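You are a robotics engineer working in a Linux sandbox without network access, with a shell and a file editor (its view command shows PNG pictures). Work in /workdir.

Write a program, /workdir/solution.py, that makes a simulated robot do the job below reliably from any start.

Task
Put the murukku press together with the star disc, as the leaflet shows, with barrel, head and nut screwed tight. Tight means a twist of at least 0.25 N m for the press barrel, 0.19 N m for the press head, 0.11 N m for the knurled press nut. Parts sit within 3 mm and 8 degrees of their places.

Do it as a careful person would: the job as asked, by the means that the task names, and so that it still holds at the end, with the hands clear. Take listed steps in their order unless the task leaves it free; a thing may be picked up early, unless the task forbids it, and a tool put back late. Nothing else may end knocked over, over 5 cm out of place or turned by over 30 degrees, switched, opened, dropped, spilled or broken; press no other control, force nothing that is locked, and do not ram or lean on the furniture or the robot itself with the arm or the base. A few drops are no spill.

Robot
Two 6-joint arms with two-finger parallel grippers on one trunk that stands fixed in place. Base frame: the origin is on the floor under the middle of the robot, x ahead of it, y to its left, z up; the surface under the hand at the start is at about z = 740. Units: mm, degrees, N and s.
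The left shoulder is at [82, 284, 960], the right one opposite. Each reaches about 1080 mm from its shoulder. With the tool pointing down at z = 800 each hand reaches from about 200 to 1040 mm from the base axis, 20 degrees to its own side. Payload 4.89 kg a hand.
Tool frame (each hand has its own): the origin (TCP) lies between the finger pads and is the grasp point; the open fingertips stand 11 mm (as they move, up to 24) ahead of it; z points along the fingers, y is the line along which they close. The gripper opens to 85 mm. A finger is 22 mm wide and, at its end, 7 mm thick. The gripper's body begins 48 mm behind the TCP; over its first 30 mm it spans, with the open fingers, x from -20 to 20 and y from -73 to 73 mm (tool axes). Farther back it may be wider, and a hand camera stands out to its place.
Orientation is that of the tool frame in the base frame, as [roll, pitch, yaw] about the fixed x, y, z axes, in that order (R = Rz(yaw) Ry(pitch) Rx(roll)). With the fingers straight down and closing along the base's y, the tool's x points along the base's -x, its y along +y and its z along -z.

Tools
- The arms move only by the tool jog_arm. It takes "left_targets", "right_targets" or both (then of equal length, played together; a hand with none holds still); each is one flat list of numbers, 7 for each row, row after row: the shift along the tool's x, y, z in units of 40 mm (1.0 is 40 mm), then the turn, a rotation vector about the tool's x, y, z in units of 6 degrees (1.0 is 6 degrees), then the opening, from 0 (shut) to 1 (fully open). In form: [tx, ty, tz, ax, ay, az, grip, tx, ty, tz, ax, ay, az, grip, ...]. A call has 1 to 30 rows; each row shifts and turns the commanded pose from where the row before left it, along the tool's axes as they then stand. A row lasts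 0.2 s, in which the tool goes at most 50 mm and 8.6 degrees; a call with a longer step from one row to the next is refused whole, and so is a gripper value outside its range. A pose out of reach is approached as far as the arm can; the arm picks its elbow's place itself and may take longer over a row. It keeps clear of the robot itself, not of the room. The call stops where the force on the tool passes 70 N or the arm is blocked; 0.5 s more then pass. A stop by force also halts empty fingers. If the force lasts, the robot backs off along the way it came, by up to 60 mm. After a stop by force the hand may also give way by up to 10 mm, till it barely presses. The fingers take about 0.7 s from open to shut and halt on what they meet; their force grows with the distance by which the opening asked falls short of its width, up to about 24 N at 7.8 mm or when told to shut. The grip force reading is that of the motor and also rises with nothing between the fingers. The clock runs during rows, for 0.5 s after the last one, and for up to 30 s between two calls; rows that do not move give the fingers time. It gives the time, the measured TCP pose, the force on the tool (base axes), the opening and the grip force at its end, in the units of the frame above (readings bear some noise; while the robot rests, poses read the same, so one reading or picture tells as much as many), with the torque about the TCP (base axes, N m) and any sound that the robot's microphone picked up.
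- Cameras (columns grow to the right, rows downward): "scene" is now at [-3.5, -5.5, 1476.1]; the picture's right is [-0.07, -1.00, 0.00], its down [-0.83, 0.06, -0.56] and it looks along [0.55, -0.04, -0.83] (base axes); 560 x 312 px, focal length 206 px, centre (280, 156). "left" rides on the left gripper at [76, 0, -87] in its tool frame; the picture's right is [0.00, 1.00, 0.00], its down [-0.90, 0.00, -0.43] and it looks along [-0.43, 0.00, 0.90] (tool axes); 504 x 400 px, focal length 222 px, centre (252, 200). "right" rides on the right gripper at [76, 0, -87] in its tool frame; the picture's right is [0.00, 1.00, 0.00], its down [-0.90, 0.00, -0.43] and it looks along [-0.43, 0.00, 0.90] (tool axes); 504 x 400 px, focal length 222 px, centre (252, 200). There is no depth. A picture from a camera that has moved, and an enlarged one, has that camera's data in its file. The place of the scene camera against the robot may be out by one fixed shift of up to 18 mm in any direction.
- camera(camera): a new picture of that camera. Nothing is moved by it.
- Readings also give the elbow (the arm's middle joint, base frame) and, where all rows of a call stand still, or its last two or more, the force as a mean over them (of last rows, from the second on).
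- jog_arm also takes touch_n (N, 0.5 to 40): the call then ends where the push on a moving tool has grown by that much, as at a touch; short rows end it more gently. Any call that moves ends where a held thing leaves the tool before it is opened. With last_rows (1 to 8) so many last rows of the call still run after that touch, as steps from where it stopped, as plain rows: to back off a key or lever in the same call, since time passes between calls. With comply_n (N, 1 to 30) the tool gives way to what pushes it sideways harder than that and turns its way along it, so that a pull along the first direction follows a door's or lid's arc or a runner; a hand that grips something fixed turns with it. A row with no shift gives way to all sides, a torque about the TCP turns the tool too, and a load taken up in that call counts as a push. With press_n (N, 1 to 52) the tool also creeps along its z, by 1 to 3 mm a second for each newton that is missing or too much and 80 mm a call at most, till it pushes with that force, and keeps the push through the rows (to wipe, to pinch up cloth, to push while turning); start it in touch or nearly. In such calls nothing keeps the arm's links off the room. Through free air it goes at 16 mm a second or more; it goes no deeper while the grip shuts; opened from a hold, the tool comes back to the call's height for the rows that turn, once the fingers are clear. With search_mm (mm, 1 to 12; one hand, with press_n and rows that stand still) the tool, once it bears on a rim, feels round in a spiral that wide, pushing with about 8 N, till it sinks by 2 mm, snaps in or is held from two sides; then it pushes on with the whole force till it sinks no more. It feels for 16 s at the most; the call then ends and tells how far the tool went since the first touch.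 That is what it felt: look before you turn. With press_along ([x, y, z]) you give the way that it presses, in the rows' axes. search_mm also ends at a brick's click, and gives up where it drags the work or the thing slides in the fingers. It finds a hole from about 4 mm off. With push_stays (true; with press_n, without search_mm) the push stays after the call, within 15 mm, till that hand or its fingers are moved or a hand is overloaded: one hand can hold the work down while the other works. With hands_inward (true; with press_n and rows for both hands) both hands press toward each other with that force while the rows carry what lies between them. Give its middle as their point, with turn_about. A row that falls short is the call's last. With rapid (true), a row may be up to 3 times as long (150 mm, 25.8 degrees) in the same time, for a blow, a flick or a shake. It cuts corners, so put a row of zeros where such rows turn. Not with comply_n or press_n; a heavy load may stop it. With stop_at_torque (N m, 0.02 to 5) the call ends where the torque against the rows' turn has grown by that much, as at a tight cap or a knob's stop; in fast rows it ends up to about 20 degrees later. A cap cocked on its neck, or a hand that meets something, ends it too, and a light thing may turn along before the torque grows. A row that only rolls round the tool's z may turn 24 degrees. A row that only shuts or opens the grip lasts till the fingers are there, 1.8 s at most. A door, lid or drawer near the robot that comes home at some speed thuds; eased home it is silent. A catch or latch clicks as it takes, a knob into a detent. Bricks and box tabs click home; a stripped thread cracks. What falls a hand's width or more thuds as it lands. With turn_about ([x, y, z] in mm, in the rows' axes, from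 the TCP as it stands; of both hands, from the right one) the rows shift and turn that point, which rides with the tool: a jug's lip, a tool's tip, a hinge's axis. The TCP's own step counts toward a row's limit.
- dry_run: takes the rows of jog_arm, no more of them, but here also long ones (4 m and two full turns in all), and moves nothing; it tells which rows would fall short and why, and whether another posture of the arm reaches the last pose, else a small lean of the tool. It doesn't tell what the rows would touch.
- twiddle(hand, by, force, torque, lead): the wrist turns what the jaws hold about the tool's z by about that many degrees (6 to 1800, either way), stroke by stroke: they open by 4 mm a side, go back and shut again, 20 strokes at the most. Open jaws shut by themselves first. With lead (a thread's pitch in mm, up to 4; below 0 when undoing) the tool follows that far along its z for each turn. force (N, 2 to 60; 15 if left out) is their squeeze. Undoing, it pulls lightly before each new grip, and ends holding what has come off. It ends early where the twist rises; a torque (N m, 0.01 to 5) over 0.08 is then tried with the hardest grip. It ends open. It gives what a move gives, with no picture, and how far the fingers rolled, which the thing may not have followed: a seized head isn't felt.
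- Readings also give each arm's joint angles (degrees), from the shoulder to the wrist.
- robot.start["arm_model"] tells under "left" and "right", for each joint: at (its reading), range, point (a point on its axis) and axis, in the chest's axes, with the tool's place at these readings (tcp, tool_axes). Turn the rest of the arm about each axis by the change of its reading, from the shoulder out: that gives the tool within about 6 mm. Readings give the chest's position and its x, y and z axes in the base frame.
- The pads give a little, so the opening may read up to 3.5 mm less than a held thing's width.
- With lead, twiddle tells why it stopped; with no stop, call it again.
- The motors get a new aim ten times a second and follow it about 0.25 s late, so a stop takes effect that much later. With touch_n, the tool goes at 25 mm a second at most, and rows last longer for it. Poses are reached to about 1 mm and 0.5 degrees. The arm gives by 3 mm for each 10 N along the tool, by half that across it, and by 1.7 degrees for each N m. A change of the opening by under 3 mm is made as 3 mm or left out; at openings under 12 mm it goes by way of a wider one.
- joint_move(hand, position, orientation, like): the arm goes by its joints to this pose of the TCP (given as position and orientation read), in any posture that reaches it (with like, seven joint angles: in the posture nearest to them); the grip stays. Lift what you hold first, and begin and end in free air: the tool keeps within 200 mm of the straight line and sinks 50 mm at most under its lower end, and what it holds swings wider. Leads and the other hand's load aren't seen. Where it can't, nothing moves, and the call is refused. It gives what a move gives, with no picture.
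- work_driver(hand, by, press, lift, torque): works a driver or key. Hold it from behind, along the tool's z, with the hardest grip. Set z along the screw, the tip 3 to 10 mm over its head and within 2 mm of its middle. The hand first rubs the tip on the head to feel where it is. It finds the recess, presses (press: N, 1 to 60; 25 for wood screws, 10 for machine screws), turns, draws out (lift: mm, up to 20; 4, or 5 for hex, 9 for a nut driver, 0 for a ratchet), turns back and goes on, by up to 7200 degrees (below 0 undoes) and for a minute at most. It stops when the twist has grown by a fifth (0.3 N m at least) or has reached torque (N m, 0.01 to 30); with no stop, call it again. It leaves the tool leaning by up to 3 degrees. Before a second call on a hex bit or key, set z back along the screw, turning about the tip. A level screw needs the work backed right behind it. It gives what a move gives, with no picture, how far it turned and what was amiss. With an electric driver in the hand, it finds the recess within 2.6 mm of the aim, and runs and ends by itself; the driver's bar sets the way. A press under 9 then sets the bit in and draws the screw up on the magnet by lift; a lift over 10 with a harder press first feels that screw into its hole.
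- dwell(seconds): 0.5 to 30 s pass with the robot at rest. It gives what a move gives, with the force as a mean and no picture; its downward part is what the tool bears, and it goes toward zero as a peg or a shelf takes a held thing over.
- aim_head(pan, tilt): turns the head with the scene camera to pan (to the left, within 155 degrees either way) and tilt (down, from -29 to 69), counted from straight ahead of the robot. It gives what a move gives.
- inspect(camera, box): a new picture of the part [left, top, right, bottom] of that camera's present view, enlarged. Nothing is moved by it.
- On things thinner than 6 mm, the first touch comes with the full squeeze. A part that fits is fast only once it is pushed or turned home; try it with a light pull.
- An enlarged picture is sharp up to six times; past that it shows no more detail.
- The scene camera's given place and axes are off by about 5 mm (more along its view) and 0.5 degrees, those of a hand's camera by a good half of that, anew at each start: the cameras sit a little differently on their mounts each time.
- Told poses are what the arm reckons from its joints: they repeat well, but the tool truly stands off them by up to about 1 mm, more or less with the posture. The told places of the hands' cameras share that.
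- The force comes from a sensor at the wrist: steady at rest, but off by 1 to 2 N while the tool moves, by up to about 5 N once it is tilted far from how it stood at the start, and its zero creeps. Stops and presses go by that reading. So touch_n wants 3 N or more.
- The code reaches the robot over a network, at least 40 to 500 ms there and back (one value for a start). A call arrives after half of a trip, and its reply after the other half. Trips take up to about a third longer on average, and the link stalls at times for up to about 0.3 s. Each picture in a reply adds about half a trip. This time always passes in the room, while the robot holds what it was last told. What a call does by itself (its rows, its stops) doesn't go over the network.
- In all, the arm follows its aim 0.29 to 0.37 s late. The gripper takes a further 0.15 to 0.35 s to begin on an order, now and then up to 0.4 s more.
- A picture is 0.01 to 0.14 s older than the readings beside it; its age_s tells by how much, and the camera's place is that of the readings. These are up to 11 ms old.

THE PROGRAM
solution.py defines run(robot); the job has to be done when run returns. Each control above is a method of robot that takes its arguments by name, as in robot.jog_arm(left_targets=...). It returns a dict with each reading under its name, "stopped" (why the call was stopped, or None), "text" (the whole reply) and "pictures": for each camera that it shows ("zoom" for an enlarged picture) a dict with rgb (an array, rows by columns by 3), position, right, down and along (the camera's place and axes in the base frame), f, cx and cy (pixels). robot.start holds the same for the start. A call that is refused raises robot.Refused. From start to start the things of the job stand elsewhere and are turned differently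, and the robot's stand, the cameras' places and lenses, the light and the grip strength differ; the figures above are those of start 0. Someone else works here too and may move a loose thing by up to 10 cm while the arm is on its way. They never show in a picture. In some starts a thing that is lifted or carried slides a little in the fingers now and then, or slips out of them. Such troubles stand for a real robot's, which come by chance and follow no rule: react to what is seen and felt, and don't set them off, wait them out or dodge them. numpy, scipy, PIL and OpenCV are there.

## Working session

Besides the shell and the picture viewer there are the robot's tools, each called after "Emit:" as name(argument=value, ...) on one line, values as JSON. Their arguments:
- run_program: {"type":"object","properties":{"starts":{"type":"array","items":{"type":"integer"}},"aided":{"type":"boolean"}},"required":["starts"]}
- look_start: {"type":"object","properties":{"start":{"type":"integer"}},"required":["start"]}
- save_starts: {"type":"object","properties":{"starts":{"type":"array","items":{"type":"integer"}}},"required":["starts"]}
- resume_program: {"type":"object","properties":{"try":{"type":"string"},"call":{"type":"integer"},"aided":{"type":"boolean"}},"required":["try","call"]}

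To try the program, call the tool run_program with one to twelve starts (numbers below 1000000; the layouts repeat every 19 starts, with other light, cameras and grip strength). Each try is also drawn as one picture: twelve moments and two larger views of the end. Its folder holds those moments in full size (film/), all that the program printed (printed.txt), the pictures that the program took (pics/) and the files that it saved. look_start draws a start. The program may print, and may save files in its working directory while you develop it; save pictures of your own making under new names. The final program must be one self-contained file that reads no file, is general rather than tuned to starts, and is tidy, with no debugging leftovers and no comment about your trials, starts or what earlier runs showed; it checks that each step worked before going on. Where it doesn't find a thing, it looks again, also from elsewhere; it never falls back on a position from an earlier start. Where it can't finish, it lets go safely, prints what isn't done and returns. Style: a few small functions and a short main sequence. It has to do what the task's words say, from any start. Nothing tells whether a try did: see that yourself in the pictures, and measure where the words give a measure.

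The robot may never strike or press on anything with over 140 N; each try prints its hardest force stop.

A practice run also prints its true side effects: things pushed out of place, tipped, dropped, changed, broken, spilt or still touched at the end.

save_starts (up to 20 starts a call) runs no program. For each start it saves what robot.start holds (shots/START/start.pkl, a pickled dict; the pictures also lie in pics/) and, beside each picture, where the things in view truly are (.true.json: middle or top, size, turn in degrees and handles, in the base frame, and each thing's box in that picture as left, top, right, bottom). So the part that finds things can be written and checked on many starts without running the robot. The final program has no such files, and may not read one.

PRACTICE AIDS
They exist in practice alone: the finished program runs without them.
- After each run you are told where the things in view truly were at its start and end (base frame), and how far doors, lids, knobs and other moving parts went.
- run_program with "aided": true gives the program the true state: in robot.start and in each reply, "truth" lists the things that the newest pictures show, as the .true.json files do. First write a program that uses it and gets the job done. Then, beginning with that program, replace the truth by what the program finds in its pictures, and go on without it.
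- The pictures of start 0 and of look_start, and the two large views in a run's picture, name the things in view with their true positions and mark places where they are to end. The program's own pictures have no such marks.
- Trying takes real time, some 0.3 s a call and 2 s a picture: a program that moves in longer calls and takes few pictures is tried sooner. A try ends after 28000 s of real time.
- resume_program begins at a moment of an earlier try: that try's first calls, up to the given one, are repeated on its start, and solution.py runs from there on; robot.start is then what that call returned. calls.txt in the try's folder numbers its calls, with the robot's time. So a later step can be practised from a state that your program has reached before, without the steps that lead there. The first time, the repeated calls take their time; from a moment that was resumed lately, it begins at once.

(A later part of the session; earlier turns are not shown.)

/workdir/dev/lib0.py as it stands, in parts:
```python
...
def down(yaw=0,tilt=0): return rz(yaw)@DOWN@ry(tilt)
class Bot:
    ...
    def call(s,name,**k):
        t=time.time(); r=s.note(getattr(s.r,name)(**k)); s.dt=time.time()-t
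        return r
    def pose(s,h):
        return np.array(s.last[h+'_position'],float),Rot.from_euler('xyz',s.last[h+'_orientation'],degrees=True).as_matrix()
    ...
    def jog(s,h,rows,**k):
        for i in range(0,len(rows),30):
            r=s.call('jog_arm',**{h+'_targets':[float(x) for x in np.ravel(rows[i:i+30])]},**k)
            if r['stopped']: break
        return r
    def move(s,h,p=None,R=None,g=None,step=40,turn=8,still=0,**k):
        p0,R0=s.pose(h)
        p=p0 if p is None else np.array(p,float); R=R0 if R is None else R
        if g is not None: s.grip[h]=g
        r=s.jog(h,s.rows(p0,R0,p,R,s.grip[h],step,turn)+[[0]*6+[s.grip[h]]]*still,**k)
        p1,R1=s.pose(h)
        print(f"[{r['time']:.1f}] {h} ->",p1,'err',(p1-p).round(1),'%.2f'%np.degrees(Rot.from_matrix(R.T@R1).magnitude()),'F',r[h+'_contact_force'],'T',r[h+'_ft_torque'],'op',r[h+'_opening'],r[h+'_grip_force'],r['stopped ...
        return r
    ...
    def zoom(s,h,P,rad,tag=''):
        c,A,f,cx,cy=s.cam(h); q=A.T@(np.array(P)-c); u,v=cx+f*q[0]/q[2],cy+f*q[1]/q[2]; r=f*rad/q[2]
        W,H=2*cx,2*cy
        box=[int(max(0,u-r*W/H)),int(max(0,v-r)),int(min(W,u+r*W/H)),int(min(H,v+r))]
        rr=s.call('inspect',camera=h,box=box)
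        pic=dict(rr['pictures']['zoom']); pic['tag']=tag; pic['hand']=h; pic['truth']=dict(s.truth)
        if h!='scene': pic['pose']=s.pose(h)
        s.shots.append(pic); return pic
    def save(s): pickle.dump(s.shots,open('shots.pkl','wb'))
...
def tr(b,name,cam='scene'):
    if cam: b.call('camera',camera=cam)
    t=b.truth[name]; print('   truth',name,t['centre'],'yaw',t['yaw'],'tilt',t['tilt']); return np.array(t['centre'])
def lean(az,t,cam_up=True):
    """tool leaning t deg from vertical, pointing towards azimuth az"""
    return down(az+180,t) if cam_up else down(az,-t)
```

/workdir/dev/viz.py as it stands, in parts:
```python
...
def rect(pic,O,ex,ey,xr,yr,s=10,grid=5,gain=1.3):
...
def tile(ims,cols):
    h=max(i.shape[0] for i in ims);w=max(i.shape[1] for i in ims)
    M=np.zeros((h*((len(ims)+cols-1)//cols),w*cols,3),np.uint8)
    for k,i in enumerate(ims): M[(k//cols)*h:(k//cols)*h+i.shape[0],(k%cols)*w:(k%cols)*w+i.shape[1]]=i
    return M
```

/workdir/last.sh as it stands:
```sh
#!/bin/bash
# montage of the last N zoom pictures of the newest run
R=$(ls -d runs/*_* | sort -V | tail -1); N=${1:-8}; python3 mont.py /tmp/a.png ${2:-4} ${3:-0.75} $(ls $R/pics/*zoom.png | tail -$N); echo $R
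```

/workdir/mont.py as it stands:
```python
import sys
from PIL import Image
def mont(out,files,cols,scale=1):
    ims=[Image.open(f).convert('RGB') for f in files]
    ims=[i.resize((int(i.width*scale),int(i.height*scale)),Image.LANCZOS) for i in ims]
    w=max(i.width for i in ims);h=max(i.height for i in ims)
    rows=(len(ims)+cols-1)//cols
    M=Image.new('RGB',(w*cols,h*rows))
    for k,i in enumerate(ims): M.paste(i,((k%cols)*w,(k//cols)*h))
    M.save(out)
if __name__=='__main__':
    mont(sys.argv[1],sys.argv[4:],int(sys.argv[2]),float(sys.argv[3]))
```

```bash
cd /workdir; tail -2 runs/009_start0/calls.txt; cat > dev/e6.py <<'E'
def short(r): return ' | '.join(l for l in r['text'].split('\n') if not l.startswith(('right_','chest','head pan','left_elbow')))
def run(robot):
    b=Bot(robot); h='left'; b.grip[h]=0
    for i in range(3):
        r=b.call('twiddle',hand=h,by=270,force=15,torque=.32,lead=2); print(short(r),b.dt)
        tr(b,'press barrel'); tr(b,'press ring',None)
E
cat dev/lib0.py dev/e6.py > solution.py
```

```text
51 62.0 s camera
52 62.2 s inspect
```

Emit:
resume_program(try="009_start0", call=52, aided=true)

```text
start 0: the program ran to its end; ended at 133 s after 6 calls; force stops 0; side effects: none; picture: runs/010_start0/film.png
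truly, at the start (base frame, mm): press ring middle [532.0, -63.0, 749.0], turned -107.0 degrees; star disc middle [395.0, 285.0, 758.0], turned 90.0 degrees; press piston middle [522.0, 185.0, 763.0], turned -77.0 degrees; press crank middle [353.0, -382.0, 759.0], turned 23.0 degrees; press washer middle [485.0, 235.0, 757.0], turned 90.0 degrees; crank grip middle [309.0, -326.0, 754.0], turned -150.0 degrees; press barrel middle [604.0, 335.0, 772.0], turned -165.0 degrees; press head middle [485.0, 361.0, 765.0], turned -136.0 degrees; knurled press nut middle [595.0, -342.0, 757.0], turned 47.0 degrees; towel middle [748.0, -164.0, 763.0], its own corners [[807.0, -182.0, 741.0], [778.0, -259.0, 741.0], [778.0, -248.0, 750.0], [782.0, -48.0, 741.0]], 23% lying open; murukku press leaflet middle [789.0, 207.0, 873.0], turned -95.0 degrees; press disc board middle [480.0, 285.0, 748.0], turned -90.0 degrees; ribbon disc middle [395.0, 375.0, 758.0], turned 90.0 degrees; press crank board middle [484.0, -299.0, 744.0], turned -93.0 degrees; sieve disc middle [395.0, 195.0, 758.0], turned 90.0 degrees
truly, at the end (base frame, mm): press ring middle [531.0, -63.0, 749.0], turned 98.0 degrees; press piston middle [522.0, 185.0, 763.0], turned -77.0 degrees; press crank middle [353.0, -382.0, 759.0], turned 23.0 degrees; press washer middle [485.0, 235.0, 757.0], turned 90.0 degrees; crank grip middle [309.0, -326.0, 754.0], turned -150.0 degrees; press barrel middle [531.0, -63.0, 795.0], turned -45.0 degrees; press head middle [483.0, 362.0, 765.0], turned -153.0 degrees; knurled press nut middle [595.0, -342.0, 757.0], turned 47.0 degrees; towel middle [748.0, -164.0, 763.0], its own corners [[807.0, -182.0, 741.0], [778.0, -259.0, 741.0], [778.0, -248.0, 750.0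], [782.0, -48.0, 741.0]], 23% lying open; press crank board middle [484.0, -299.0, 744.0], turned -93.0 degrees; sieve disc middle [395.0, 195.0, 758.0], turned 90.0 degrees; press disc board middle [480.0, 285.0, 748.0], turned -90.0 degrees; murukku press leaflet middle [789.0, 207.0, 873.0], turned -95.0 degrees
time: 82.1 | left_position: [531.6, -63.2, 839.6] | left_orientation: [179.8, 0.2, 90.0] | left_contact_force: [0.2, -0.7, -0.3] | left_mean force: [0.37, -0.61, -0.27] | left_ft_torque: [0.11, 0.02, 0.0] | left_opening: 71.6 | left_grip_force: 0.2 | left_joint angles: [34.2, 34.7, 0.0, 90.9, 125.9, 89.9, -55.8] | fingers rolled: 270.0 | strokes: 3 37.828253984451294
   truth press barrel [532.0, -63.0, 797.0] yaw 135.0 tilt 0
   truth press ring [532.0, -63.0, 749.0] yaw 58.0 tilt 0
time: 102.7 | left_position: [531.1, -63.3, 839.0] | left_orientation: [179.9, 0.0, -0.1] | left_contact_force: [-0.2, -1.2, 0.2] | left_mean force: [-0.28, -1.16, 0.29] | left_ft_torque: [0.18, -0.03, 0.02] | left_opening: 71.6 | left_grip_force: 0.1 | left_joint angles: [34.3, 34.8, 0.0, 90.8, 125.6, 89.9, -145.9] | fingers rolled: 270.0 | strokes: 3 35.466269969940186
   truth press barrel [530.0, -63.0, 796.0] yaw -135.0 tilt 0
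   truth press ring [530.0, -63.0, 749.0] yaw -70.0 tilt 0
time: 132.4 | left_position: [531.1, -63.3, 838.0] | left_orientation: [-179.9, 0.5, 89.8] | left_contact_force: [0.2, -1.1, 0.3] | left_mean force: [0.31, -1.01, 0.09] | left_ft_torque: [0.16, 0.01, 0.0] | left_opening: 71.6 | left_grip_force: 0.2 | left_joint angles: [34.1, 34.7, 0.0, 91.1, 126.0, 89.5, -56.1] | fingers rolled: 270.0 | strokes: 3 36.35343647003174
   truth press barrel [531.0, -63.0, 795.0] yaw -45.0 tilt 0
   truth press ring [531.0, -63.0, 749.0] yaw 98.0 tilt 0
```

```bash
cd /workdir; cat > dev/e6.py <<'E'
def short(r): return ' | '.join(l for l in r['text'].split('\n') if not l.startswith(('right_','chest','head pan','left_elbow')))
def roll(b,h,deg,per,g,**k):
    n=int(np.ceil(abs(deg)/per))
    r=b.jog(h,[[0,0,0,0,0,deg/n/6,g]]*n,**k); print(short(r),b.dt); return r
def run(robot):
    b=Bot(robot); h='left'; b.grip[h]=.72
    for i,pr in enumerate((10,20,25,25)):
        q=b.last['left_joint angles'][6]
        roll(b,h,q-150,24,.72)
        b.move(h,g=0,still=1)
        r=roll(b,h,288,12,0,press_n=pr,stop_at_torque=.35)
        tr(b,'press barrel'); tr(b,'press ring',None)
        if r['stopped']: break
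        b.move(h,g=.72,still=1)
E
cat dev/lib0.py dev/e6.py > solution.py
```

```text
(no output)
```

Emit:
resume_program(try="010_start0", call=58, aided=true)

```text
start 0: the program ran to its end; ended at 186 s after 20 calls; force stops 0; side effects: press barrel is still touched; picture: runs/011_start0/film.png
truly, at the start (base frame, mm): press ring middle [532.0, -63.0, 749.0], turned -107.0 degrees; star disc middle [395.0, 285.0, 758.0], turned 90.0 degrees; press piston middle [522.0, 185.0, 763.0], turned -77.0 degrees; press crank middle [353.0, -382.0, 759.0], turned 23.0 degrees; press washer middle [485.0, 235.0, 757.0], turned 90.0 degrees; crank grip middle [309.0, -326.0, 754.0], turned -150.0 degrees; press barrel middle [604.0, 335.0, 772.0], turned -165.0 degrees; press head middle [485.0, 361.0, 765.0], turned -136.0 degrees; knurled press nut middle [595.0, -342.0, 757.0], turned 47.0 degrees; towel middle [748.0, -164.0, 763.0], its own corners [[807.0, -182.0, 741.0], [778.0, -259.0, 741.0], [778.0, -248.0, 750.0], [782.0, -48.0, 741.0]], 23% lying open; murukku press leaflet middle [789.0, 207.0, 873.0], turned -95.0 degrees; press disc board middle [480.0, 285.0, 748.0], turned -90.0 degrees; ribbon disc middle [395.0, 375.0, 758.0], turned 90.0 degrees; press crank board middle [484.0, -299.0, 744.0], turned -93.0 degrees; sieve disc middle [395.0, 195.0, 758.0], turned 90.0 degrees
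truly, at the end (base frame, mm): press ring middle [533.0, -65.0, 749.0], turned 11.0 degrees; press piston middle [522.0, 185.0, 763.0], turned -77.0 degrees; press crank middle [353.0, -382.0, 759.0], turned 23.0 degrees; crank grip middle [309.0, -326.0, 754.0], turned -150.0 degrees; press barrel middle [533.0, -65.0, 791.0], turned 159.0 degrees; knurled press nut middle [595.0, -342.0, 757.0], turned 47.0 degrees; towel middle [748.0, -164.0, 763.0], its own corners [[807.0, -182.0, 741.0], [778.0, -259.0, 741.0], [778.0, -248.0, 750.0], [782.0, -48.0, 741.0]], 23% lying open; press crank board middle [484.0, -299.0, 744.0], turned -93.0 degrees; sieve disc middle [395.0, 195.0, 758.0], turned 90.0 degrees; press disc board middle [480.0, 285.0, 748.0], turned -90.0 degrees; murukku press leaflet middle [789.0, 207.0, 873.0], turned -95.0 degrees
ts allow a turn about the tool's z of: [30.0, -310.0] 17.675841093063354
   truth press barrel [531.0, -64.0, 792.0] yaw 109.0 tilt 0
   truth press ring [531.0, -64.0, 749.0] yaw 93.0 tilt 0
[158.5] left -> [531.2 -64.3 805.6] err [0. 0. 0.] 0.30 F [0.5, -0.4, -0.2] T [0.05, 0.07, 0.02] op 61.9 0.2 None dt 4.3
time: 161.7 | left_position: [530.7, -64.0, 797.1] | left_orientation: [179.5, -0.4, -64.0] | left_contact_force: [0.7, 0.2, -0.3] | left_ft_torque: [-0.04, 0.1, 0.0] | left_opening: 61.9 | left_grip_force: 0.0 | left_joint angles: [34.1, 38.2, 0.0, 92.3, 130.6, 89.4, 150.1] | left joints allow a turn about the tool's z of: [320.0, -20.0] 3.1446378231048584
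[163.9] left -> [530.7 -64.1 798.9] err [ 0.  -0.1  1.8] 0.22 F [-0.7, 1.5, 5.0] T [-0.08, 0.21, -0.02] op 55.3 21.1 None dt 5.2
time: 170.4 | left_position: [532.1, -65.7, 797.2] | left_orientation: [179.4, -0.6, 8.0] | left_contact_force: [3.5, -0.5, 24.6] | left_ft_torque: [0.6, 0.3, 0.06] | left_opening: 55.6 | left_grip_force: 20.8 | left_joint angles: [34.4, 38.3, 0.0, 92.4, 131.5, 90.0, -137.6] | left joints allow a turn about the tool's z of: [30.0, -310.0] 20.5404634475708
   truth press barrel [532.0, -66.0, 791.0] yaw -176.0 tilt 0
   truth press ring [532.0, -66.0, 749.0] yaw 30.0 tilt 0
[173.1] left -> [531.7 -65.5 797.2] err [-0.4  0.2  0. ] 0.20 F [0.4, -0.8, 0.2] T [0.11, 0.06, 0.01] op 61.6 0.0 None dt 4.5
time: 176.2 | left_position: [531.1, -65.0, 793.6] | left_orientation: [-179.7, -0.8, -64.4] | left_contact_force: [-1.7, 1.2, 17.2] | left_ft_torque: [0.0, -0.22, -0.07] | left_opening: 62.5 | left_grip_force: 12.4 | left_joint angles: [34.3, 38.5, 0.0, 92.8, 132.1, 89.8, 149.9] | left joints allow a turn about the tool's z of: [320.0, -20.0] 7.8804614543914795
[177.8] left -> [531.2 -65.  793.6] err [0.1 0.  0. ] 0.31 F [-2.5, 1.3, 17.4] T [0.13, -0.31, 0.02] op 62.5 18.6 None dt 3.9
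time: 184.1 | left_position: [533.0, -65.6, 790.9] | left_orientation: [179.2, -0.1, 8.2] | left_contact_force: [0.5, -1.9, 22.4] | left_ft_torque: [0.47, 0.14, 0.19] | left_opening: 64.4 | left_grip_force: 17.9 | left_joint angles: [34.2, 39.0, 0.0, 92.4, 132.0, 89.5, -137.6] | left joints allow a turn about the tool's z of: [30.0, -310.0] 18.546738624572754
   truth press barrel [533.0, -65.0, 791.0] yaw 160.0 tilt 0
   truth press ring [533.0, -65.0, 749.0] yaw 11.0 tilt 0
[186.4] left -> [533.1 -65.6 791.7] err [0.1 0.  0.8] 0.28 F [0.3, -0.4, 1.1] T [0.06, 0.1, 0.0] op 63.5 18.4 None dt 6.3
```

```bash
cd /workdir; cut -c1-520 runs/011_start0/printed.txt | head -12
```

```text
time: 135.2 | left_position: [530.6, -63.2, 838.2] | left_orientation: [179.5, -0.5, -63.8] | left_contact_force: [0.6, -0.8, -0.6] | left_ft_torque: [0.11, 0.09, 0.01] | left_opening: 61.6 | left_grip_force: 0.1 | left_joint angles: [34.1, 34.7, 0.0, 91.2, 126.1, 89.3, 150.2] | left joints allow a turn about the tool's z of: [320.0, -20.0] 2.522469997406006
[137.5] left -> [530.6 -63.1 838.2] err [0.  0.1 0. ] 0.22 F [0.7, -0.8, -0.7] T [0.11, 0.07, 0.0] op 48.1 23.7 None dt 4.2
time: 143.1 | left_position: [531.9, -63.7, 834.5] | left_orientation: [179.8, 0.2, 8.1] | left_contact_force: [1.1, 2.0, 9.8] | left_ft_torque: [0.03, 0.09, 0.04] | left_opening: 48.1 | left_grip_force: 23.0 | left_joint angles: [34.2, 35.2, 0.0, 90.8, 126.0, 89.7, -137.8] | left joints allow a turn about the tool's z of: [30.0, -310.0] 15.697035312652588
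   truth press barrel [531.0, -64.0, 794.0] yaw 26.0 tilt 0
   truth press ring [531.0, -64.0, 749.0] yaw 94.0 tilt 0
[145.3] left -> [531.9 -63.7 834.6] err [0.  0.  0.1] 0.10 F [0.3, 0.4, 0.4] T [-0.06, 0.04, 0.01] op 61.2 0.0 None dt 3.6
time: 148.4 | left_position: [531.1, -63.3, 829.5] | left_orientation: [179.4, -0.2, -63.9] | left_contact_force: [0.0, -0.6, -0.8] | left_ft_torque: [0.07, -0.01, 0.0] | left_opening: 61.2 | left_grip_force: 0.0 | left_joint angles: [34.1, 35.5, 0.0, 91.2, 126.6, 89.4, 150.2] | left joints allow a turn about the tool's z of: [320.0, -20.0] 2.9342195987701416
[150.7] left -> [531.  -63.4 829.6] err [-0.1 -0.1  0.1] 0.14 F [-0.1, -0.6, -1.0] T [0.06, -0.02, 0.0] op 48.1 23.4 None dt 3.6
time: 156.3 | left_position: [531.2, -64.3, 805.6] | left_orientation: [180.0, 0.2, 8.0] | left_contact_force: [-0.3, 1.8, 18.4] | left_ft_torque: [0.6, 0.33, 0.05] | left_opening: 47.2 | left_grip_force: 22.3 | left_joint angles: [34.3, 37.7, 0.0, 91.7, 129.2, 89.8, -137.8] | left joints allow a turn about the tool's z of: [30.0, -310.0] 17.675841093063354
   truth press barrel [531.0, -64.0, 792.0] yaw 109.0 tilt 0
   truth press ring [531.0, -64.0, 749.0] yaw 93.0 tilt 0
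[158.5] left -> [531.2 -64.3 805.6] err [0. 0. 0.] 0.30 F [0.5, -0.4, -0.2] T [0.05, 0.07, 0.02] op 61.9 0.2 None dt 4.3
```

```bash
cd /workdir
cat > dev/e7.py <<'E'
def run(robot):
    b=Bot(robot)
    b.move('right',[480,-200,950],down())
    b.move('left',[480,200,1000],down())
    b.move('left',[480,120,960],lean(-90,65,False))
    for yaw,g in ((0,1),(90,1),(90,.56),(90,.23),(-90,.56)):
        b.move('right',[480,-200,950],down(yaw),g=g,still=3)
        b.zoom('left',[480,-200,1050],150)
    b.save()
E
cat dev/lib0.py dev/e7.py > solution.py
```

```text
(no output)
```

Emit:
run_program(starts=[0], aided=true)

```text
start 0: the program ran to its end; ended at 23 s after 13 calls; force stops 0; side effects: none; picture: runs/012_start0/film.png
truly, at the start (base frame, mm): press ring middle [532.0, -63.0, 749.0], turned -107.0 degrees; star disc middle [395.0, 285.0, 758.0], turned 90.0 degrees; press piston middle [522.0, 185.0, 763.0], turned -77.0 degrees; press crank middle [353.0, -382.0, 759.0], turned 23.0 degrees; press washer middle [485.0, 235.0, 757.0], turned 90.0 degrees; crank grip middle [309.0, -326.0, 754.0], turned -150.0 degrees; press barrel middle [604.0, 335.0, 772.0], turned -165.0 degrees; press head middle [485.0, 361.0, 765.0], turned -136.0 degrees; knurled press nut middle [595.0, -342.0, 757.0], turned 47.0 degrees; towel middle [748.0, -164.0, 763.0], its own corners [[807.0, -182.0, 741.0], [778.0, -259.0, 741.0], [778.0, -248.0, 750.0], [782.0, -48.0, 741.0]], 23% lying open; murukku press leaflet middle [789.0, 207.0, 873.0], turned -95.0 degrees; press disc board middle [480.0, 285.0, 748.0], turned -90.0 degrees; ribbon disc middle [395.0, 375.0, 758.0], turned 90.0 degrees; press crank board middle [484.0, -299.0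, 744.0], turned -93.0 degrees; sieve disc middle [395.0, 195.0, 758.0], turned 90.0 degrees
truly, at the end (base frame, mm): press ring middle [532.0, -63.0, 749.0], turned -107.0 degrees; star disc middle [395.0, 285.0, 758.0], turned 90.0 degrees; press piston middle [522.0, 185.0, 763.0], turned -77.0 degrees; press crank middle [353.0, -382.0, 759.0], turned 23.0 degrees; press washer middle [485.0, 235.0, 757.0], turned 90.0 degrees; crank grip middle [309.0, -326.0, 754.0], turned -150.0 degrees; press barrel middle [604.0, 335.0, 772.0], turned -165.0 degrees; press head middle [485.0, 361.0, 765.0], turned -136.0 degrees; knurled press nut middle [595.0, -342.0, 757.0], turned 47.0 degrees; press crank board middle [484.0, -299.0, 744.0], turned -93.0 degrees; sieve disc middle [395.0, 195.0, 758.0], turned 90.0 degrees; press disc board middle [480.0, 285.0, 748.0], turned -90.0 degrees; towel middle [748.0, -164.0, 763.0], its own corners [[807.0, -182.0, 741.0], [778.0, -259.0, 741.0], [778.0, -248.0, 750.0], [782.0, -48.0, 741.0]], 23% lying open; ribbon disc middle [395.0, 375.0, 758.0], turned 90.0 degrees; murukku press leaflet middle [789.0, 207.0, 873.0], turned -95.0 degrees
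[1.7] right -> [ 480.1 -200.5  949.2] err [ 0.1 -0.5 -0.8] 0.22 F [-0.8, -1.1, 0.5] T [0.17, -0.13, 0.03] op 85.1 0.1 None dt 1.2
[3.7] left -> [479.7 199.9 999.7] err [-0.3 -0.1 -0.3] 0.22 F [0.3, 0.7, -1.1] T [-0.1, 0.04, 0.0] op 85.1 0.2 None dt 1.4
[7.2] left -> [480.6 120.5 960.4] err [0.6 0.5 0.4] 0.51 F [0.6, 0.4, -0.6] T [-0.09, 0.1, -0.14] op 85.1 0.2 None dt 2.5
[8.8] right -> [ 479.7 -199.8  950.1] err [-0.3  0.2  0.1] 0.00 F [-0.5, -1.6, 0.1] T [0.23, -0.1, 0.0] op 85.1 0.0 None dt 1.3
[12.8] right -> [ 479.8 -199.6  950.1] err [-0.2  0.4  0.1] 0.14 F [-0.6, -1.0, 0.3] T [0.15, -0.12, 0.0] op 85.1 0.1 None dt 3.1
[14.6] right -> [ 479.5 -200.4  950.2] err [-0.5 -0.4  0.2] 0.14 F [-0.2, -0.9, 0.4] T [0.14, -0.06, 0.0] op 48.4 0.0 None dt 1.2
[16.5] right -> [ 480.8 -199.6  950. ] err [0.8 0.4 0. ] 0.51 F [-0.1, -0.4, -0.1] T [0.09, -0.03, 0.0] op 19.3 0.0 None dt 1.4
[22.7] right -> [ 480.3 -199.5  950.1] err [0.3 0.5 0.1] 0.22 F [0.5, -0.2, -0.7] T [0.03, 0.05, 0.0] op 48.4 0.1 None dt 5.0
```

```bash
cd /workdir; cat > /tmp/m.py <<'E'
import sys; sys.path.insert(0,'dev')
from viz import *
S=pickle.load(open('runs/012_start0/shots.pkl','rb'))
ims=[rect(s,[480,-200,950],[-1,0,0],[0,0,-1],(-120,120),(-200,40),2.5,20,2.5) for s in (S[0],S[2],S[3])]
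cv2.imwrite('/tmp/a.png',tile(ims,3))
E
python3 /tmp/m.py
```

```text
(no output)
```

View /tmp/a.png

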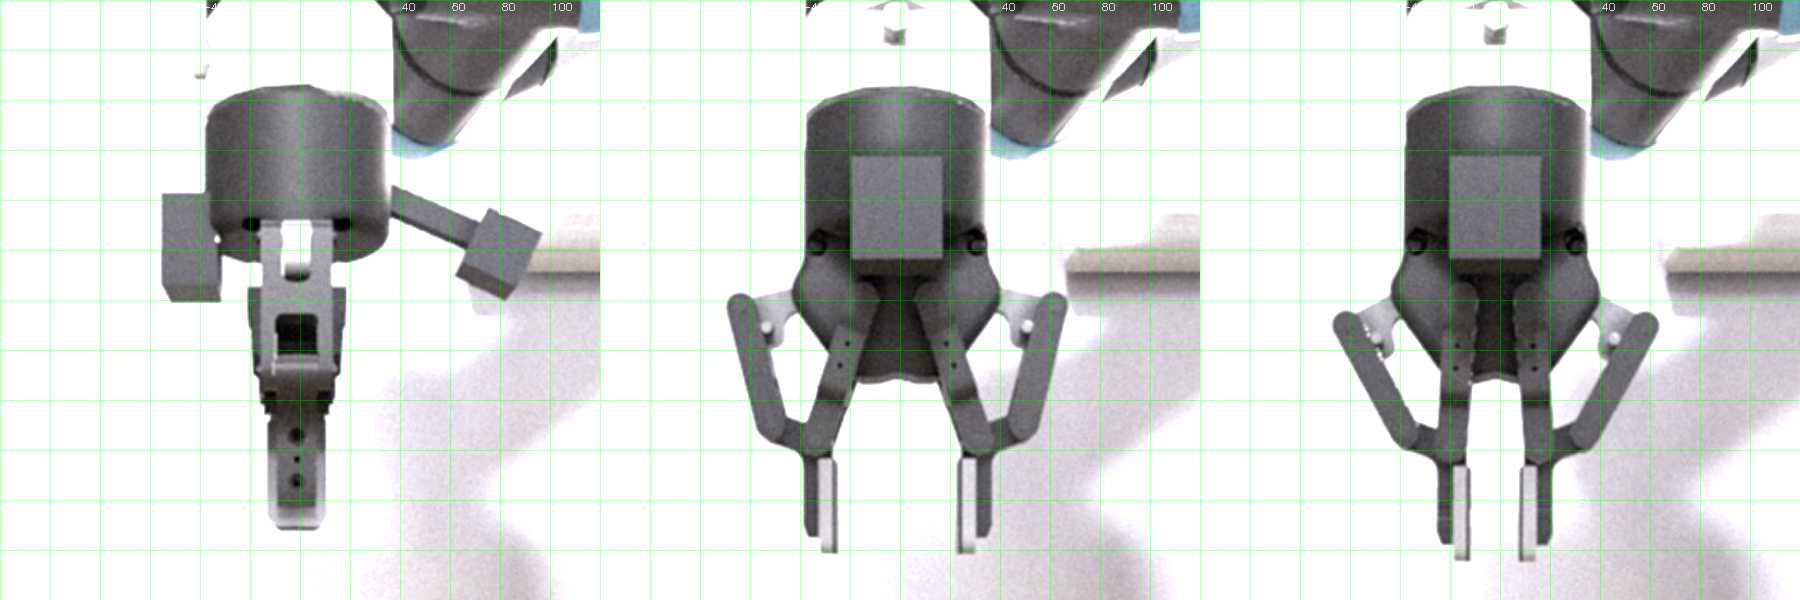

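```bash
cd /workdir
cat >> dev/lib0.py <<'E'
def short(r,h='left'): return ' '.join(str(r.get(k)) for k in ('time',h+'_position',h+'_orientation',h+'_contact_force',h+'_ft_torque',h+'_opening',h+'_grip_force','stopped'))+' '+' | '.join(l for l in r['text'].split('\n') if not l.startswith(('right','left','chest','head pan','time','stopped')))
def roll(b,h,deg,per,g,**k):
    n=int(np.ceil(abs(deg)/per))
    r=b.jog(h,[[0,0,0,0,0,deg/n/6,g]]*n,**k); print('roll',deg,k,short(r,h),'dt %.0f'%b.dt); return r
E
cat > dev/e6.py <<'E'
def run(robot):
    b=Bot(robot); h='left'; b.grip[h]=.72
    for i in range(4):
        q=b.last['left_joint angles'][6]
        roll(b,h,q-150,24,.72)
        p=b.pose(h)[0]; b.move(h,[p[0],p[1],836])
        b.move(h,g=0,still=1)
        r=roll(b,h,300,12,0,press_n=8,stop_at_torque=.08)
        tr(b,'press barrel'); tr(b,'press ring',None)
        b.move(h,b.pose(h)[0]+[0,0,3],g=.72,still=1)
        if r['stopped']: break
    B=tr(b,'press barrel')
    b.move(h,[B[0],B[1],875]); q=b.last['left_joint angles'][6]
    roll(b,h,q-100,24,.45); b.grip[h]=.45
    b.move(h,[B[0],B[1],865]); b.move(h,[B[0],B[1],845],step=2,touch_n=4)
    for pr in (20,30,40):
        roll(b,h,0.001,1,.45,press_n=pr)
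        r=roll(b,h,30,2,.45,press_n=pr,stop_at_torque=.34)
        tr(b,'press barrel'); tr(b,'press ring',None)
        if r['stopped']: break
    b.zoom(h,B+[0,0,45],50)
E
cat dev/lib0.py dev/e6.py > solution.py
```

```text
(no output)
```

Emit:
resume_program(try="010_start0", call=58, aided=true)

```text
start 0: the program ran to its end; ended at 203 s after 30 calls; force stops 0; side effects: press barrel is still touched; picture: runs/013_start0/film.png
truly, at the start (base frame, mm): press ring middle [532.0, -63.0, 749.0], turned -107.0 degrees; star disc middle [395.0, 285.0, 758.0], turned 90.0 degrees; press piston middle [522.0, 185.0, 763.0], turned -77.0 degrees; press crank middle [353.0, -382.0, 759.0], turned 23.0 degrees; press washer middle [485.0, 235.0, 757.0], turned 90.0 degrees; crank grip middle [309.0, -326.0, 754.0], turned -150.0 degrees; press barrel middle [604.0, 335.0, 772.0], turned -165.0 degrees; press head middle [485.0, 361.0, 765.0], turned -136.0 degrees; knurled press nut middle [595.0, -342.0, 757.0], turned 47.0 degrees; towel middle [748.0, -164.0, 763.0], its own corners [[807.0, -182.0, 741.0], [778.0, -259.0, 741.0], [778.0, -248.0, 750.0], [782.0, -48.0, 741.0]], 23% lying open; murukku press leaflet middle [789.0, 207.0, 873.0], turned -95.0 degrees; press disc board middle [480.0, 285.0, 748.0], turned -90.0 degrees; ribbon disc middle [395.0, 375.0, 758.0], turned 90.0 degrees; press crank board middle [484.0, -299.0, 744.0], turned -93.0 degrees; sieve disc middle [395.0, 195.0, 758.0], turned 90.0 degrees
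truly, at the end (base frame, mm): press ring middle [532.0, -61.0, 749.0], turned 73.0 degrees; press piston middle [522.0, 185.0, 763.0], turned -77.0 degrees; press crank middle [353.0, -382.0, 759.0], turned 23.0 degrees; crank grip middle [309.0, -326.0, 754.0], turned -150.0 degrees; press barrel middle [532.0, -61.0, 791.0], turned -136.0 degrees; press head middle [483.0, 362.0, 765.0], turned -153.0 degrees; knurled press nut middle [595.0, -342.0, 757.0], turned 47.0 degrees; towel middle [748.0, -164.0, 763.0], its own corners [[807.0, -182.0, 741.0], [778.0, -259.0, 741.0], [778.0, -248.0, 750.0], [782.0, -48.0, 741.0]], 23% lying open; press crank board middle [484.0, -299.0, 744.0], turned -93.0 degrees; sieve disc middle [395.0, 195.0, 758.0], turned 90.0 degrees; press disc board middle [480.0, 285.0, 748.0], turned -90.0 degrees; murukku press leaflet middle [789.0, 207.0, 873.0], turned -95.0 degrees
6 [530.2, -63.8, 832.9] [179.8, -0.2, -64.0] [0.2, -0.9, -0.5] [0.13, 0.01, 0.01] 61.6 0.0 None  dt 3
[173.5] left -> [530.1 -63.8 835.8] err [-0.1  0.  -0.2] 0.20 F [0.5, -0.2, -0.6] T [0.02, 0.07, 0.0] op 61.6 0.0 None dt 0.8
[175.9] left -> [530.3 -63.8 835.9] err [0.2 0.  0.1] 0.10 F [0.9, -0.1, -0.6] T [0.01, 0.1, 0.0] op 48.1 24.1 None dt 3.8
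roll 300 {'press_n': 8, 'stop_at_torque': 0.08} 183.0 [530.9, -63.6, 832.6] [-179.8, 0.4, 94.9] [0.4, 0.2, 0.4] [-0.04, 0.03, 0.01] 47.2 23.0 stopped in row 19 (left hand): the torque grew by the amount asked; the commanded pose is now the measured one  dt 20
   truth press barrel [531.0, -63.0, 791.0] yaw -120.0 tilt 0
   truth press ring [531.0, -63.0, 749.0] yaw 83.0 tilt 0
[185.0] left -> [531.  -63.6 836.6] err [0.1 0.  1. ] 0.10 F [-0.4, -0.4, -1.3] T [0.06, -0.06, 0.0] op 61.9 0.2 None dt 2.7
   truth press barrel [530.0, -63.0, 791.0] yaw -119.0 tilt 0
[186.2] left -> [530.  -63.6 874.6] err [ 0.  -0.6 -0.4] 0.00 F [0.7, 0.2, -0.4] T [-0.05, 0.08, 0.0] op 61.9 0.2 None dt 1.0
roll -151.0 {} 188.3 [530.1, -63.5, 874.9] [179.8, -0.4, -114.0] [-0.4, -0.3, -0.8] [0.03, -0.06, 0.0] 38.9 0.1 None  dt 2
[189.3] left -> [530.2 -62.5 864.5] err [ 0.2  0.5 -0.5] 0.17 F [-0.7, 0.1, 0.3] T [-0.04, -0.11, 0.01] op 38.9 0.1 None dt 0.8
[191.2] left -> [530.6 -62.6 858.7] err [ 0.6  0.4 13.7] 0.10 F [0.2, -1.2, 1.4] T [0.16, 0.02, 0.01] op 38.9 0.0 stopped in row 6 (left hand): the force on the tool changed by as much as was asked; the commanded pose now lies on the row's line, as far along as the tool got dt 2.9
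roll 0.001 {'press_n': 20} 193.0 [531.4, -62.9, 858.4] [179.9, -0.7, -114.1] [0.7, 0.3, 10.4] [0.1, 0.13, 0.0] 40.0 1.4 None  dt 4
roll 30 {'press_n': 20, 'stop_at_torque': 0.34} 199.6 [530.5, -63.6, 857.6] [-179.8, -0.3, -144.2] [-3.5, 0.0, 18.6] [0.29, 0.22, -0.12] 41.6 4.2 None  dt 19
   truth press barrel [532.0, -61.0, 791.0] yaw -136.0 tilt 0
   truth press ring [532.0, -61.0, 749.0] yaw 73.0 tilt 0
roll 0.001 {'press_n': 30} 201.5 [530.8, -64.1, 858.5] [-179.8, -0.3, -144.2] [-1.5, 0.2, 26.2] [0.35, 0.35, 0.02] 36.4 4.3 None  dt 4
roll 30 {'press_n': 30, 'stop_at_torque': 0.34} 202.9 [530.4, -64.5, 859.1] [179.8, -0.5, -147.5] [1.5, -0.2, 1.2] [0.07, 0.04, 0.02] 34.4 0.3 stopped in row 3 (left hand): the torque grew by the amount asked; the commanded pose is now the measured one  dt 4
   truth press barrel [532.0, -61.0, 791.0] yaw -136.0 tilt 0
   truth press ring [532.0, -61.0, 749.0] yaw 73.0 tilt 0
```

```bash
cd /workdir; cut -c1-260 runs/013_start0/printed.txt | grep -v '^\[' | head -16
```

```text
roll -206.1 {} 135.2 [530.6, -63.2, 838.2] [179.5, -0.5, -63.8] [0.6, -0.8, -0.6] [0.11, 0.09, 0.01] 61.6 0.1 None  dt 2
roll 300 {'press_n': 8, 'stop_at_torque': 0.08} 149.1 [531.7, -63.8, 833.7] [179.7, 0.0, -3.8] [0.4, 1.2, 10.2] [0.14, 0.03, 0.04] 48.1 23.8 None  dt 23
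   truth press barrel [531.0, -64.0, 794.0] yaw 15.0 tilt 0
   truth press ring [531.0, -64.0, 749.0] yaw 95.0 tilt 0
roll -299.6 {} 154.5 [530.9, -63.3, 832.2] [179.6, -0.4, -64.1] [-0.2, -0.9, -0.1] [0.13, -0.03, 0.0] 61.2 0.2 None  dt 3
roll 300 {'press_n': 8, 'stop_at_torque': 0.08} 167.8 [530.3, -63.9, 833.4] [179.5, 0.1, -4.2] [-1.2, 2.0, 8.2] [0.08, 0.09, 0.04] 47.2 23.5 None  dt 28
   truth press barrel [531.0, -64.0, 792.0] yaw 75.0 tilt 0
   truth press ring [531.0, -64.0, 749.0] yaw 87.0 tilt 0
roll -300.2 {} 172.6 [530.2, -63.8, 832.9] [179.8, -0.2, -64.0] [0.2, -0.9, -0.5] [0.13, 0.01, 0.01] 61.6 0.0 None  dt 3
roll 300 {'press_n': 8, 'stop_at_torque': 0.08} 183.0 [530.9, -63.6, 832.6] [-179.8, 0.4, 94.9] [0.4, 0.2, 0.4] [-0.04, 0.03, 0.01] 47.2 23.0 stopped in row 19 (left hand): the torque grew by the amount asked; the commanded pose is now the measured one  dt 20
   truth press barrel [531.0, -63.0, 791.0] yaw -120.0 tilt 0
   truth press ring [531.0, -63.0, 749.0] yaw 83.0 tilt 0
   truth press barrel [530.0, -63.0, 791.0] yaw -119.0 tilt 0
roll -151.0 {} 188.3 [530.1, -63.5, 874.9] [179.8, -0.4, -114.0] [-0.4, -0.3, -0.8] [0.03, -0.06, 0.0] 38.9 0.1 None  dt 2
roll 0.001 {'press_n': 20} 193.0 [531.4, -62.9, 858.4] [179.9, -0.7, -114.1] [0.7, 0.3, 10.4] [0.1, 0.13, 0.0] 40.0 1.4 None  dt 4
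roll 30 {'press_n': 20, 'stop_at_torque': 0.34} 199.6 [530.5, -63.6, 857.6] [-179.8, -0.3, -144.2] [-3.5, 0.0, 18.6] [0.29, 0.22, -0.12] 41.6 4.2 None  dt 19
```

```bash
cd /workdir; grep -n . runs/013_start0/calls.txt | sed -n 70,78p; cat > dev/e6.py <<'E'
def run(robot):
    b=Bot(robot); h='left'; b.grip[h]=.72; H='right'
    G=tr(b,'press ring')
    q=b.last['left_joint angles'][6]
    b.move(h,[G[0],G[1],848]); 
    # closing axis along x (perpendicular to the holder), camera to the left; start 25 deg before
    print(b.last['left_orientation'])
    roll(b,h,-30,24,.72)
    b.move(H,[600,-225,880],down())
    R=lean(90,62,True)
    P=np.array([G[0],G[1]-10,761])
    b.move(H,P+[0,-70,50],R); print(b.last['right_joint angles']); b.zoom(H,G,60)
    b.move(H,P+[0,-40,5],R); b.move(H,P,R,step=10,touch_n=5); b.move(H,P,R);  b.zoom(H,G,60)
    b.move(H,g=0,still=1); b.zoom('scene',G+[0,0,60],140)
    b.move(h,g=0,still=1)
    tr(b,'press barrel'); tr(b,'press ring',None)
    for i in range(8):
        r=roll(b,h,4,1,0); print('      holder',short(r,H)); tr(b,'press barrel'); tr(b,'press ring',None)
        if r['left_ft_torque'][2]>.5: break
E
cat dev/lib0.py dev/e6.py > solution.py
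```

```text
70:70 169.2 s jog_arm
71:71 172.6 s jog_arm
72:72 173.5 s jog_arm
73:73 175.9 s jog_arm
74:74 183.0 s jog_arm
75:75 183.1 s camera
76:76 185.0 s jog_arm
77:77 185.1 s camera
78:78 186.2 s jog_arm
```

Emit:
resume_program(try="013_start0", call=76, aided=true)

```text
start 0: the program crashed; ended at 200 s after 11 calls; force stops 0; side effects: press ring is still touched; picture: runs/014_start0/film.png
truly, at the start (base frame, mm): press ring middle [532.0, -63.0, 749.0], turned -107.0 degrees; star disc middle [395.0, 285.0, 758.0], turned 90.0 degrees; press piston middle [522.0, 185.0, 763.0], turned -77.0 degrees; press crank middle [353.0, -382.0, 759.0], turned 23.0 degrees; press washer middle [485.0, 235.0, 757.0], turned 90.0 degrees; crank grip middle [309.0, -326.0, 754.0], turned -150.0 degrees; press barrel middle [604.0, 335.0, 772.0], turned -165.0 degrees; press head middle [485.0, 361.0, 765.0], turned -136.0 degrees; knurled press nut middle [595.0, -342.0, 757.0], turned 47.0 degrees; towel middle [748.0, -164.0, 763.0], its own corners [[807.0, -182.0, 741.0], [778.0, -259.0, 741.0], [778.0, -248.0, 750.0], [782.0, -48.0, 741.0]], 23% lying open; murukku press leaflet middle [789.0, 207.0, 873.0], turned -95.0 degrees; press disc board middle [480.0, 285.0, 748.0], turned -90.0 degrees; ribbon disc middle [395.0, 375.0, 758.0], turned 90.0 degrees; press crank board middle [484.0, -299.0, 744.0], turned -93.0 degrees; sieve disc middle [395.0, 195.0, 758.0], turned 90.0 degrees
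truly, at the end (base frame, mm): press ring middle [529.0, -63.0, 749.0], turned 84.0 degrees; press piston middle [522.0, 185.0, 763.0], turned -77.0 degrees; press crank middle [353.0, -382.0, 759.0], turned 23.0 degrees; press washer middle [485.0, 235.0, 757.0], turned 90.0 degrees; crank grip middle [309.0, -326.0, 754.0], turned -150.0 degrees; press barrel middle [529.0, -63.0, 791.0], turned -119.0 degrees; press head middle [483.0, 362.0, 765.0], turned -153.0 degrees; press crank board middle [484.0, -299.0, 744.0], turned -93.0 degrees; towel middle [748.0, -164.0, 763.0], its own corners [[807.0, -182.0, 741.0], [778.0, -259.0, 741.0], [778.0, -248.0, 750.0], [782.0, -48.0, 741.0]], 23% lying open; sieve disc middle [395.0, 195.0, 758.0], turned 90.0 degrees; press disc board middle [480.0, 285.0, 748.0], turned -90.0 degrees; murukku press leaflet middle [789.0, 207.0, 873.0], turned -95.0 degrees
   truth press ring [530.0, -63.0, 749.0] yaw 84.0 tilt 0
[186.2] left -> [530.  -63.6 848. ] err [ 0.  -0.6  0. ] 0.00 F [1.2, 0.0, -0.2] T [-0.02, 0.16, 0.0] op 61.9 0.1 None dt 0.6
[-179.7, 0.4, 94.9]
roll -30 {} 187.3 [530.1, -63.5, 847.8] [-179.3, 0.2, 124.8] [0.0, -0.7, 0.1] [0.09, -0.01, 0.0] 61.9 0.0 None  dt 1
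[188.9] right -> [ 599.9 -224.8  879.6] err [-0.1  0.2 -0.4] 0.00 F [0.1, -0.5, 0.2] T [0.08, 0.01, 0.02] op 85.1 0.1 None dt 0.8
[192.4] right -> [ 529.8 -143.   811.3] err [-0.2  0.   0.3] 0.19 F [-0.2, -1.8, 2.4] T [-0.15, -0.06, -0.11] op 85.1 0.1 None dt 2.0
[-8.8, 31.9, 0.0, 128.1, 144.0, 29.2, 72.0]
[193.8] right -> [ 529.9 -112.7  766. ] err [-0.1  0.3  0. ] 0.28 F [-0.3, -1.8, 2.5] T [-0.16, -0.07, -0.13] op 85.1 0.1 None dt 0.7
[196.2] right -> [530.7 -73.8 760.6] err [ 0.7 -0.8 -0.4] 0.43 F [0.0, -2.5, 2.9] T [-0.17, -0.07, -0.09] op 85.1 0.0 None dt 1.7
[197.2] right -> [529.4 -73.1 760.5] err [-0.6 -0.1 -0.5] 0.33 F [0.3, -2.4, 2.6] T [-0.14, -0.04, -0.04] op 85.1 0.0 None dt 0.8
[199.8] right -> [529.4 -73.  760.8] err [0.  0.1 0.3] 0.11 F [1.2, -1.9, 2.0] T [-0.03, 0.01, -0.07] op 56.3 23.7 None dt 3.2
Traceback (most recent call last):
  File "solution.py", line 90, in run
    b.move(H,g=0,still=1); b.zoom('scene',G+[0,0,60],140)
                           ~~~~~~^^^^^^^^^^^^^^^^^^^^^^^^
  File "solution.py", line 49, in zoom
    c,A,f,cx,cy=s.cam(h); q=A.T@(np.array(P)-c); u,v=cx+f*q[0]/q[2],cy+f*q[1]/q[2]; r=f*rad/q[2]
                ~~~~~^^^
  File "solution.py", line 45, in cam
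    c=s.r.start['pictures']['scene']; return c['position'],np.array([c['right'],c['down'],c['along']]).T,c['f'],c['cx'],c['cy']
      ~~~~~~~~~~~~~~~~~~~~~^^^^^^^^^
KeyError: 'scene'
```

```bash
cd /workdir; cut -c1-200 runs/014_start0/printed.txt | head -24; ./last.sh 3 3 1
```

```text
   truth press ring [530.0, -63.0, 749.0] yaw 84.0 tilt 0
[186.2] left -> [530.  -63.6 848. ] err [ 0.  -0.6  0. ] 0.00 F [1.2, 0.0, -0.2] T [-0.02, 0.16, 0.0] op 61.9 0.1 None dt 0.6
[-179.7, 0.4, 94.9]
roll -30 {} 187.3 [530.1, -63.5, 847.8] [-179.3, 0.2, 124.8] [0.0, -0.7, 0.1] [0.09, -0.01, 0.0] 61.9 0.0 None  dt 1
[188.9] right -> [ 599.9 -224.8  879.6] err [-0.1  0.2 -0.4] 0.00 F [0.1, -0.5, 0.2] T [0.08, 0.01, 0.02] op 85.1 0.1 None dt 0.8
[192.4] right -> [ 529.8 -143.   811.3] err [-0.2  0.   0.3] 0.19 F [-0.2, -1.8, 2.4] T [-0.15, -0.06, -0.11] op 85.1 0.1 None dt 2.0
[-8.8, 31.9, 0.0, 128.1, 144.0, 29.2, 72.0]
[193.8] right -> [ 529.9 -112.7  766. ] err [-0.1  0.3  0. ] 0.28 F [-0.3, -1.8, 2.5] T [-0.16, -0.07, -0.13] op 85.1 0.1 None dt 0.7
[196.2] right -> [530.7 -73.8 760.6] err [ 0.7 -0.8 -0.4] 0.43 F [0.0, -2.5, 2.9] T [-0.17, -0.07, -0.09] op 85.1 0.0 None dt 1.7
[197.2] right -> [529.4 -73.1 760.5] err [-0.6 -0.1 -0.5] 0.33 F [0.3, -2.4, 2.6] T [-0.14, -0.04, -0.04] op 85.1 0.0 None dt 0.8
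[199.8] right -> [529.4 -73.  760.8] err [0.  0.1 0.3] 0.11 F [1.2, -1.9, 2.0] T [-0.03, 0.01, -0.07] op 56.3 23.7 None dt 3.2
Traceback (most recent call last):
  File "solution.py", line 90, in run
    b.move(H,g=0,still=1); b.zoom('scene',G+[0,0,60],140)
                           ~~~~~~^^^^^^^^^^^^^^^^^^^^^^^^
  File "solution.py", line 49, in zoom
    c,A,f,cx,cy=s.cam(h); q=A.T@(np.array(P)-c); u,v=cx+f*q[0]/q[2],cy+f*q[1]/q[2]; r=f*rad/q[2]
                ~~~~~^^^
  File "solution.py", line 45, in cam
    c=s.r.start['pictures']['scene']; return c['position'],np.array([c['right'],c['down'],c['along']]).T,c['f'],c['cx'],c['cy']
runs/014_start0
```

View /tmp/a.png

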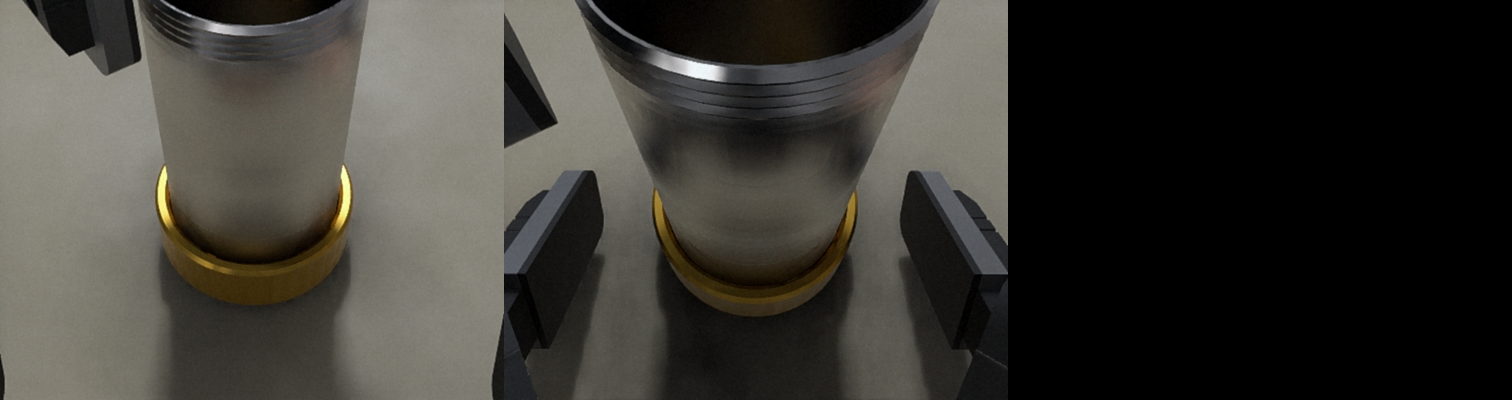

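```bash
cd /workdir; python3 - <<'E'
s=open('dev/lib0.py').read()
s=s.replace("c=s.r.start['pictures']['scene'];","c=s.call('camera',camera='scene')['pictures']['scene'];")
open('dev/lib0.py','w').write(s)
E
tail -1 runs/014_start0/calls.txt
cat > dev/e6.py <<'E'
def run(robot):
    b=Bot(robot); h='left'; b.grip[h]=.72; H='right'; b.grip[H]=0
    G=tr(b,'press ring')
    b.zoom('scene',G+[0,0,60],140)
    b.move(h,g=0,still=1)
    tr(b,'press barrel'); tr(b,'press ring',None)
    for i in range(8):
        r=roll(b,h,4,1,0); print('      holder',r['right_ft_torque'],r['right_contact_force']); b.call('camera',camera='scene'); print('      rel',b.truth['press barrel']['yaw'],b.truth['press ring']['yaw'])
        if r['left_ft_torque'][2]>.5: break
E
cat dev/lib0.py dev/e6.py > solution.py
```

```text
87 199.8 s jog_arm
```

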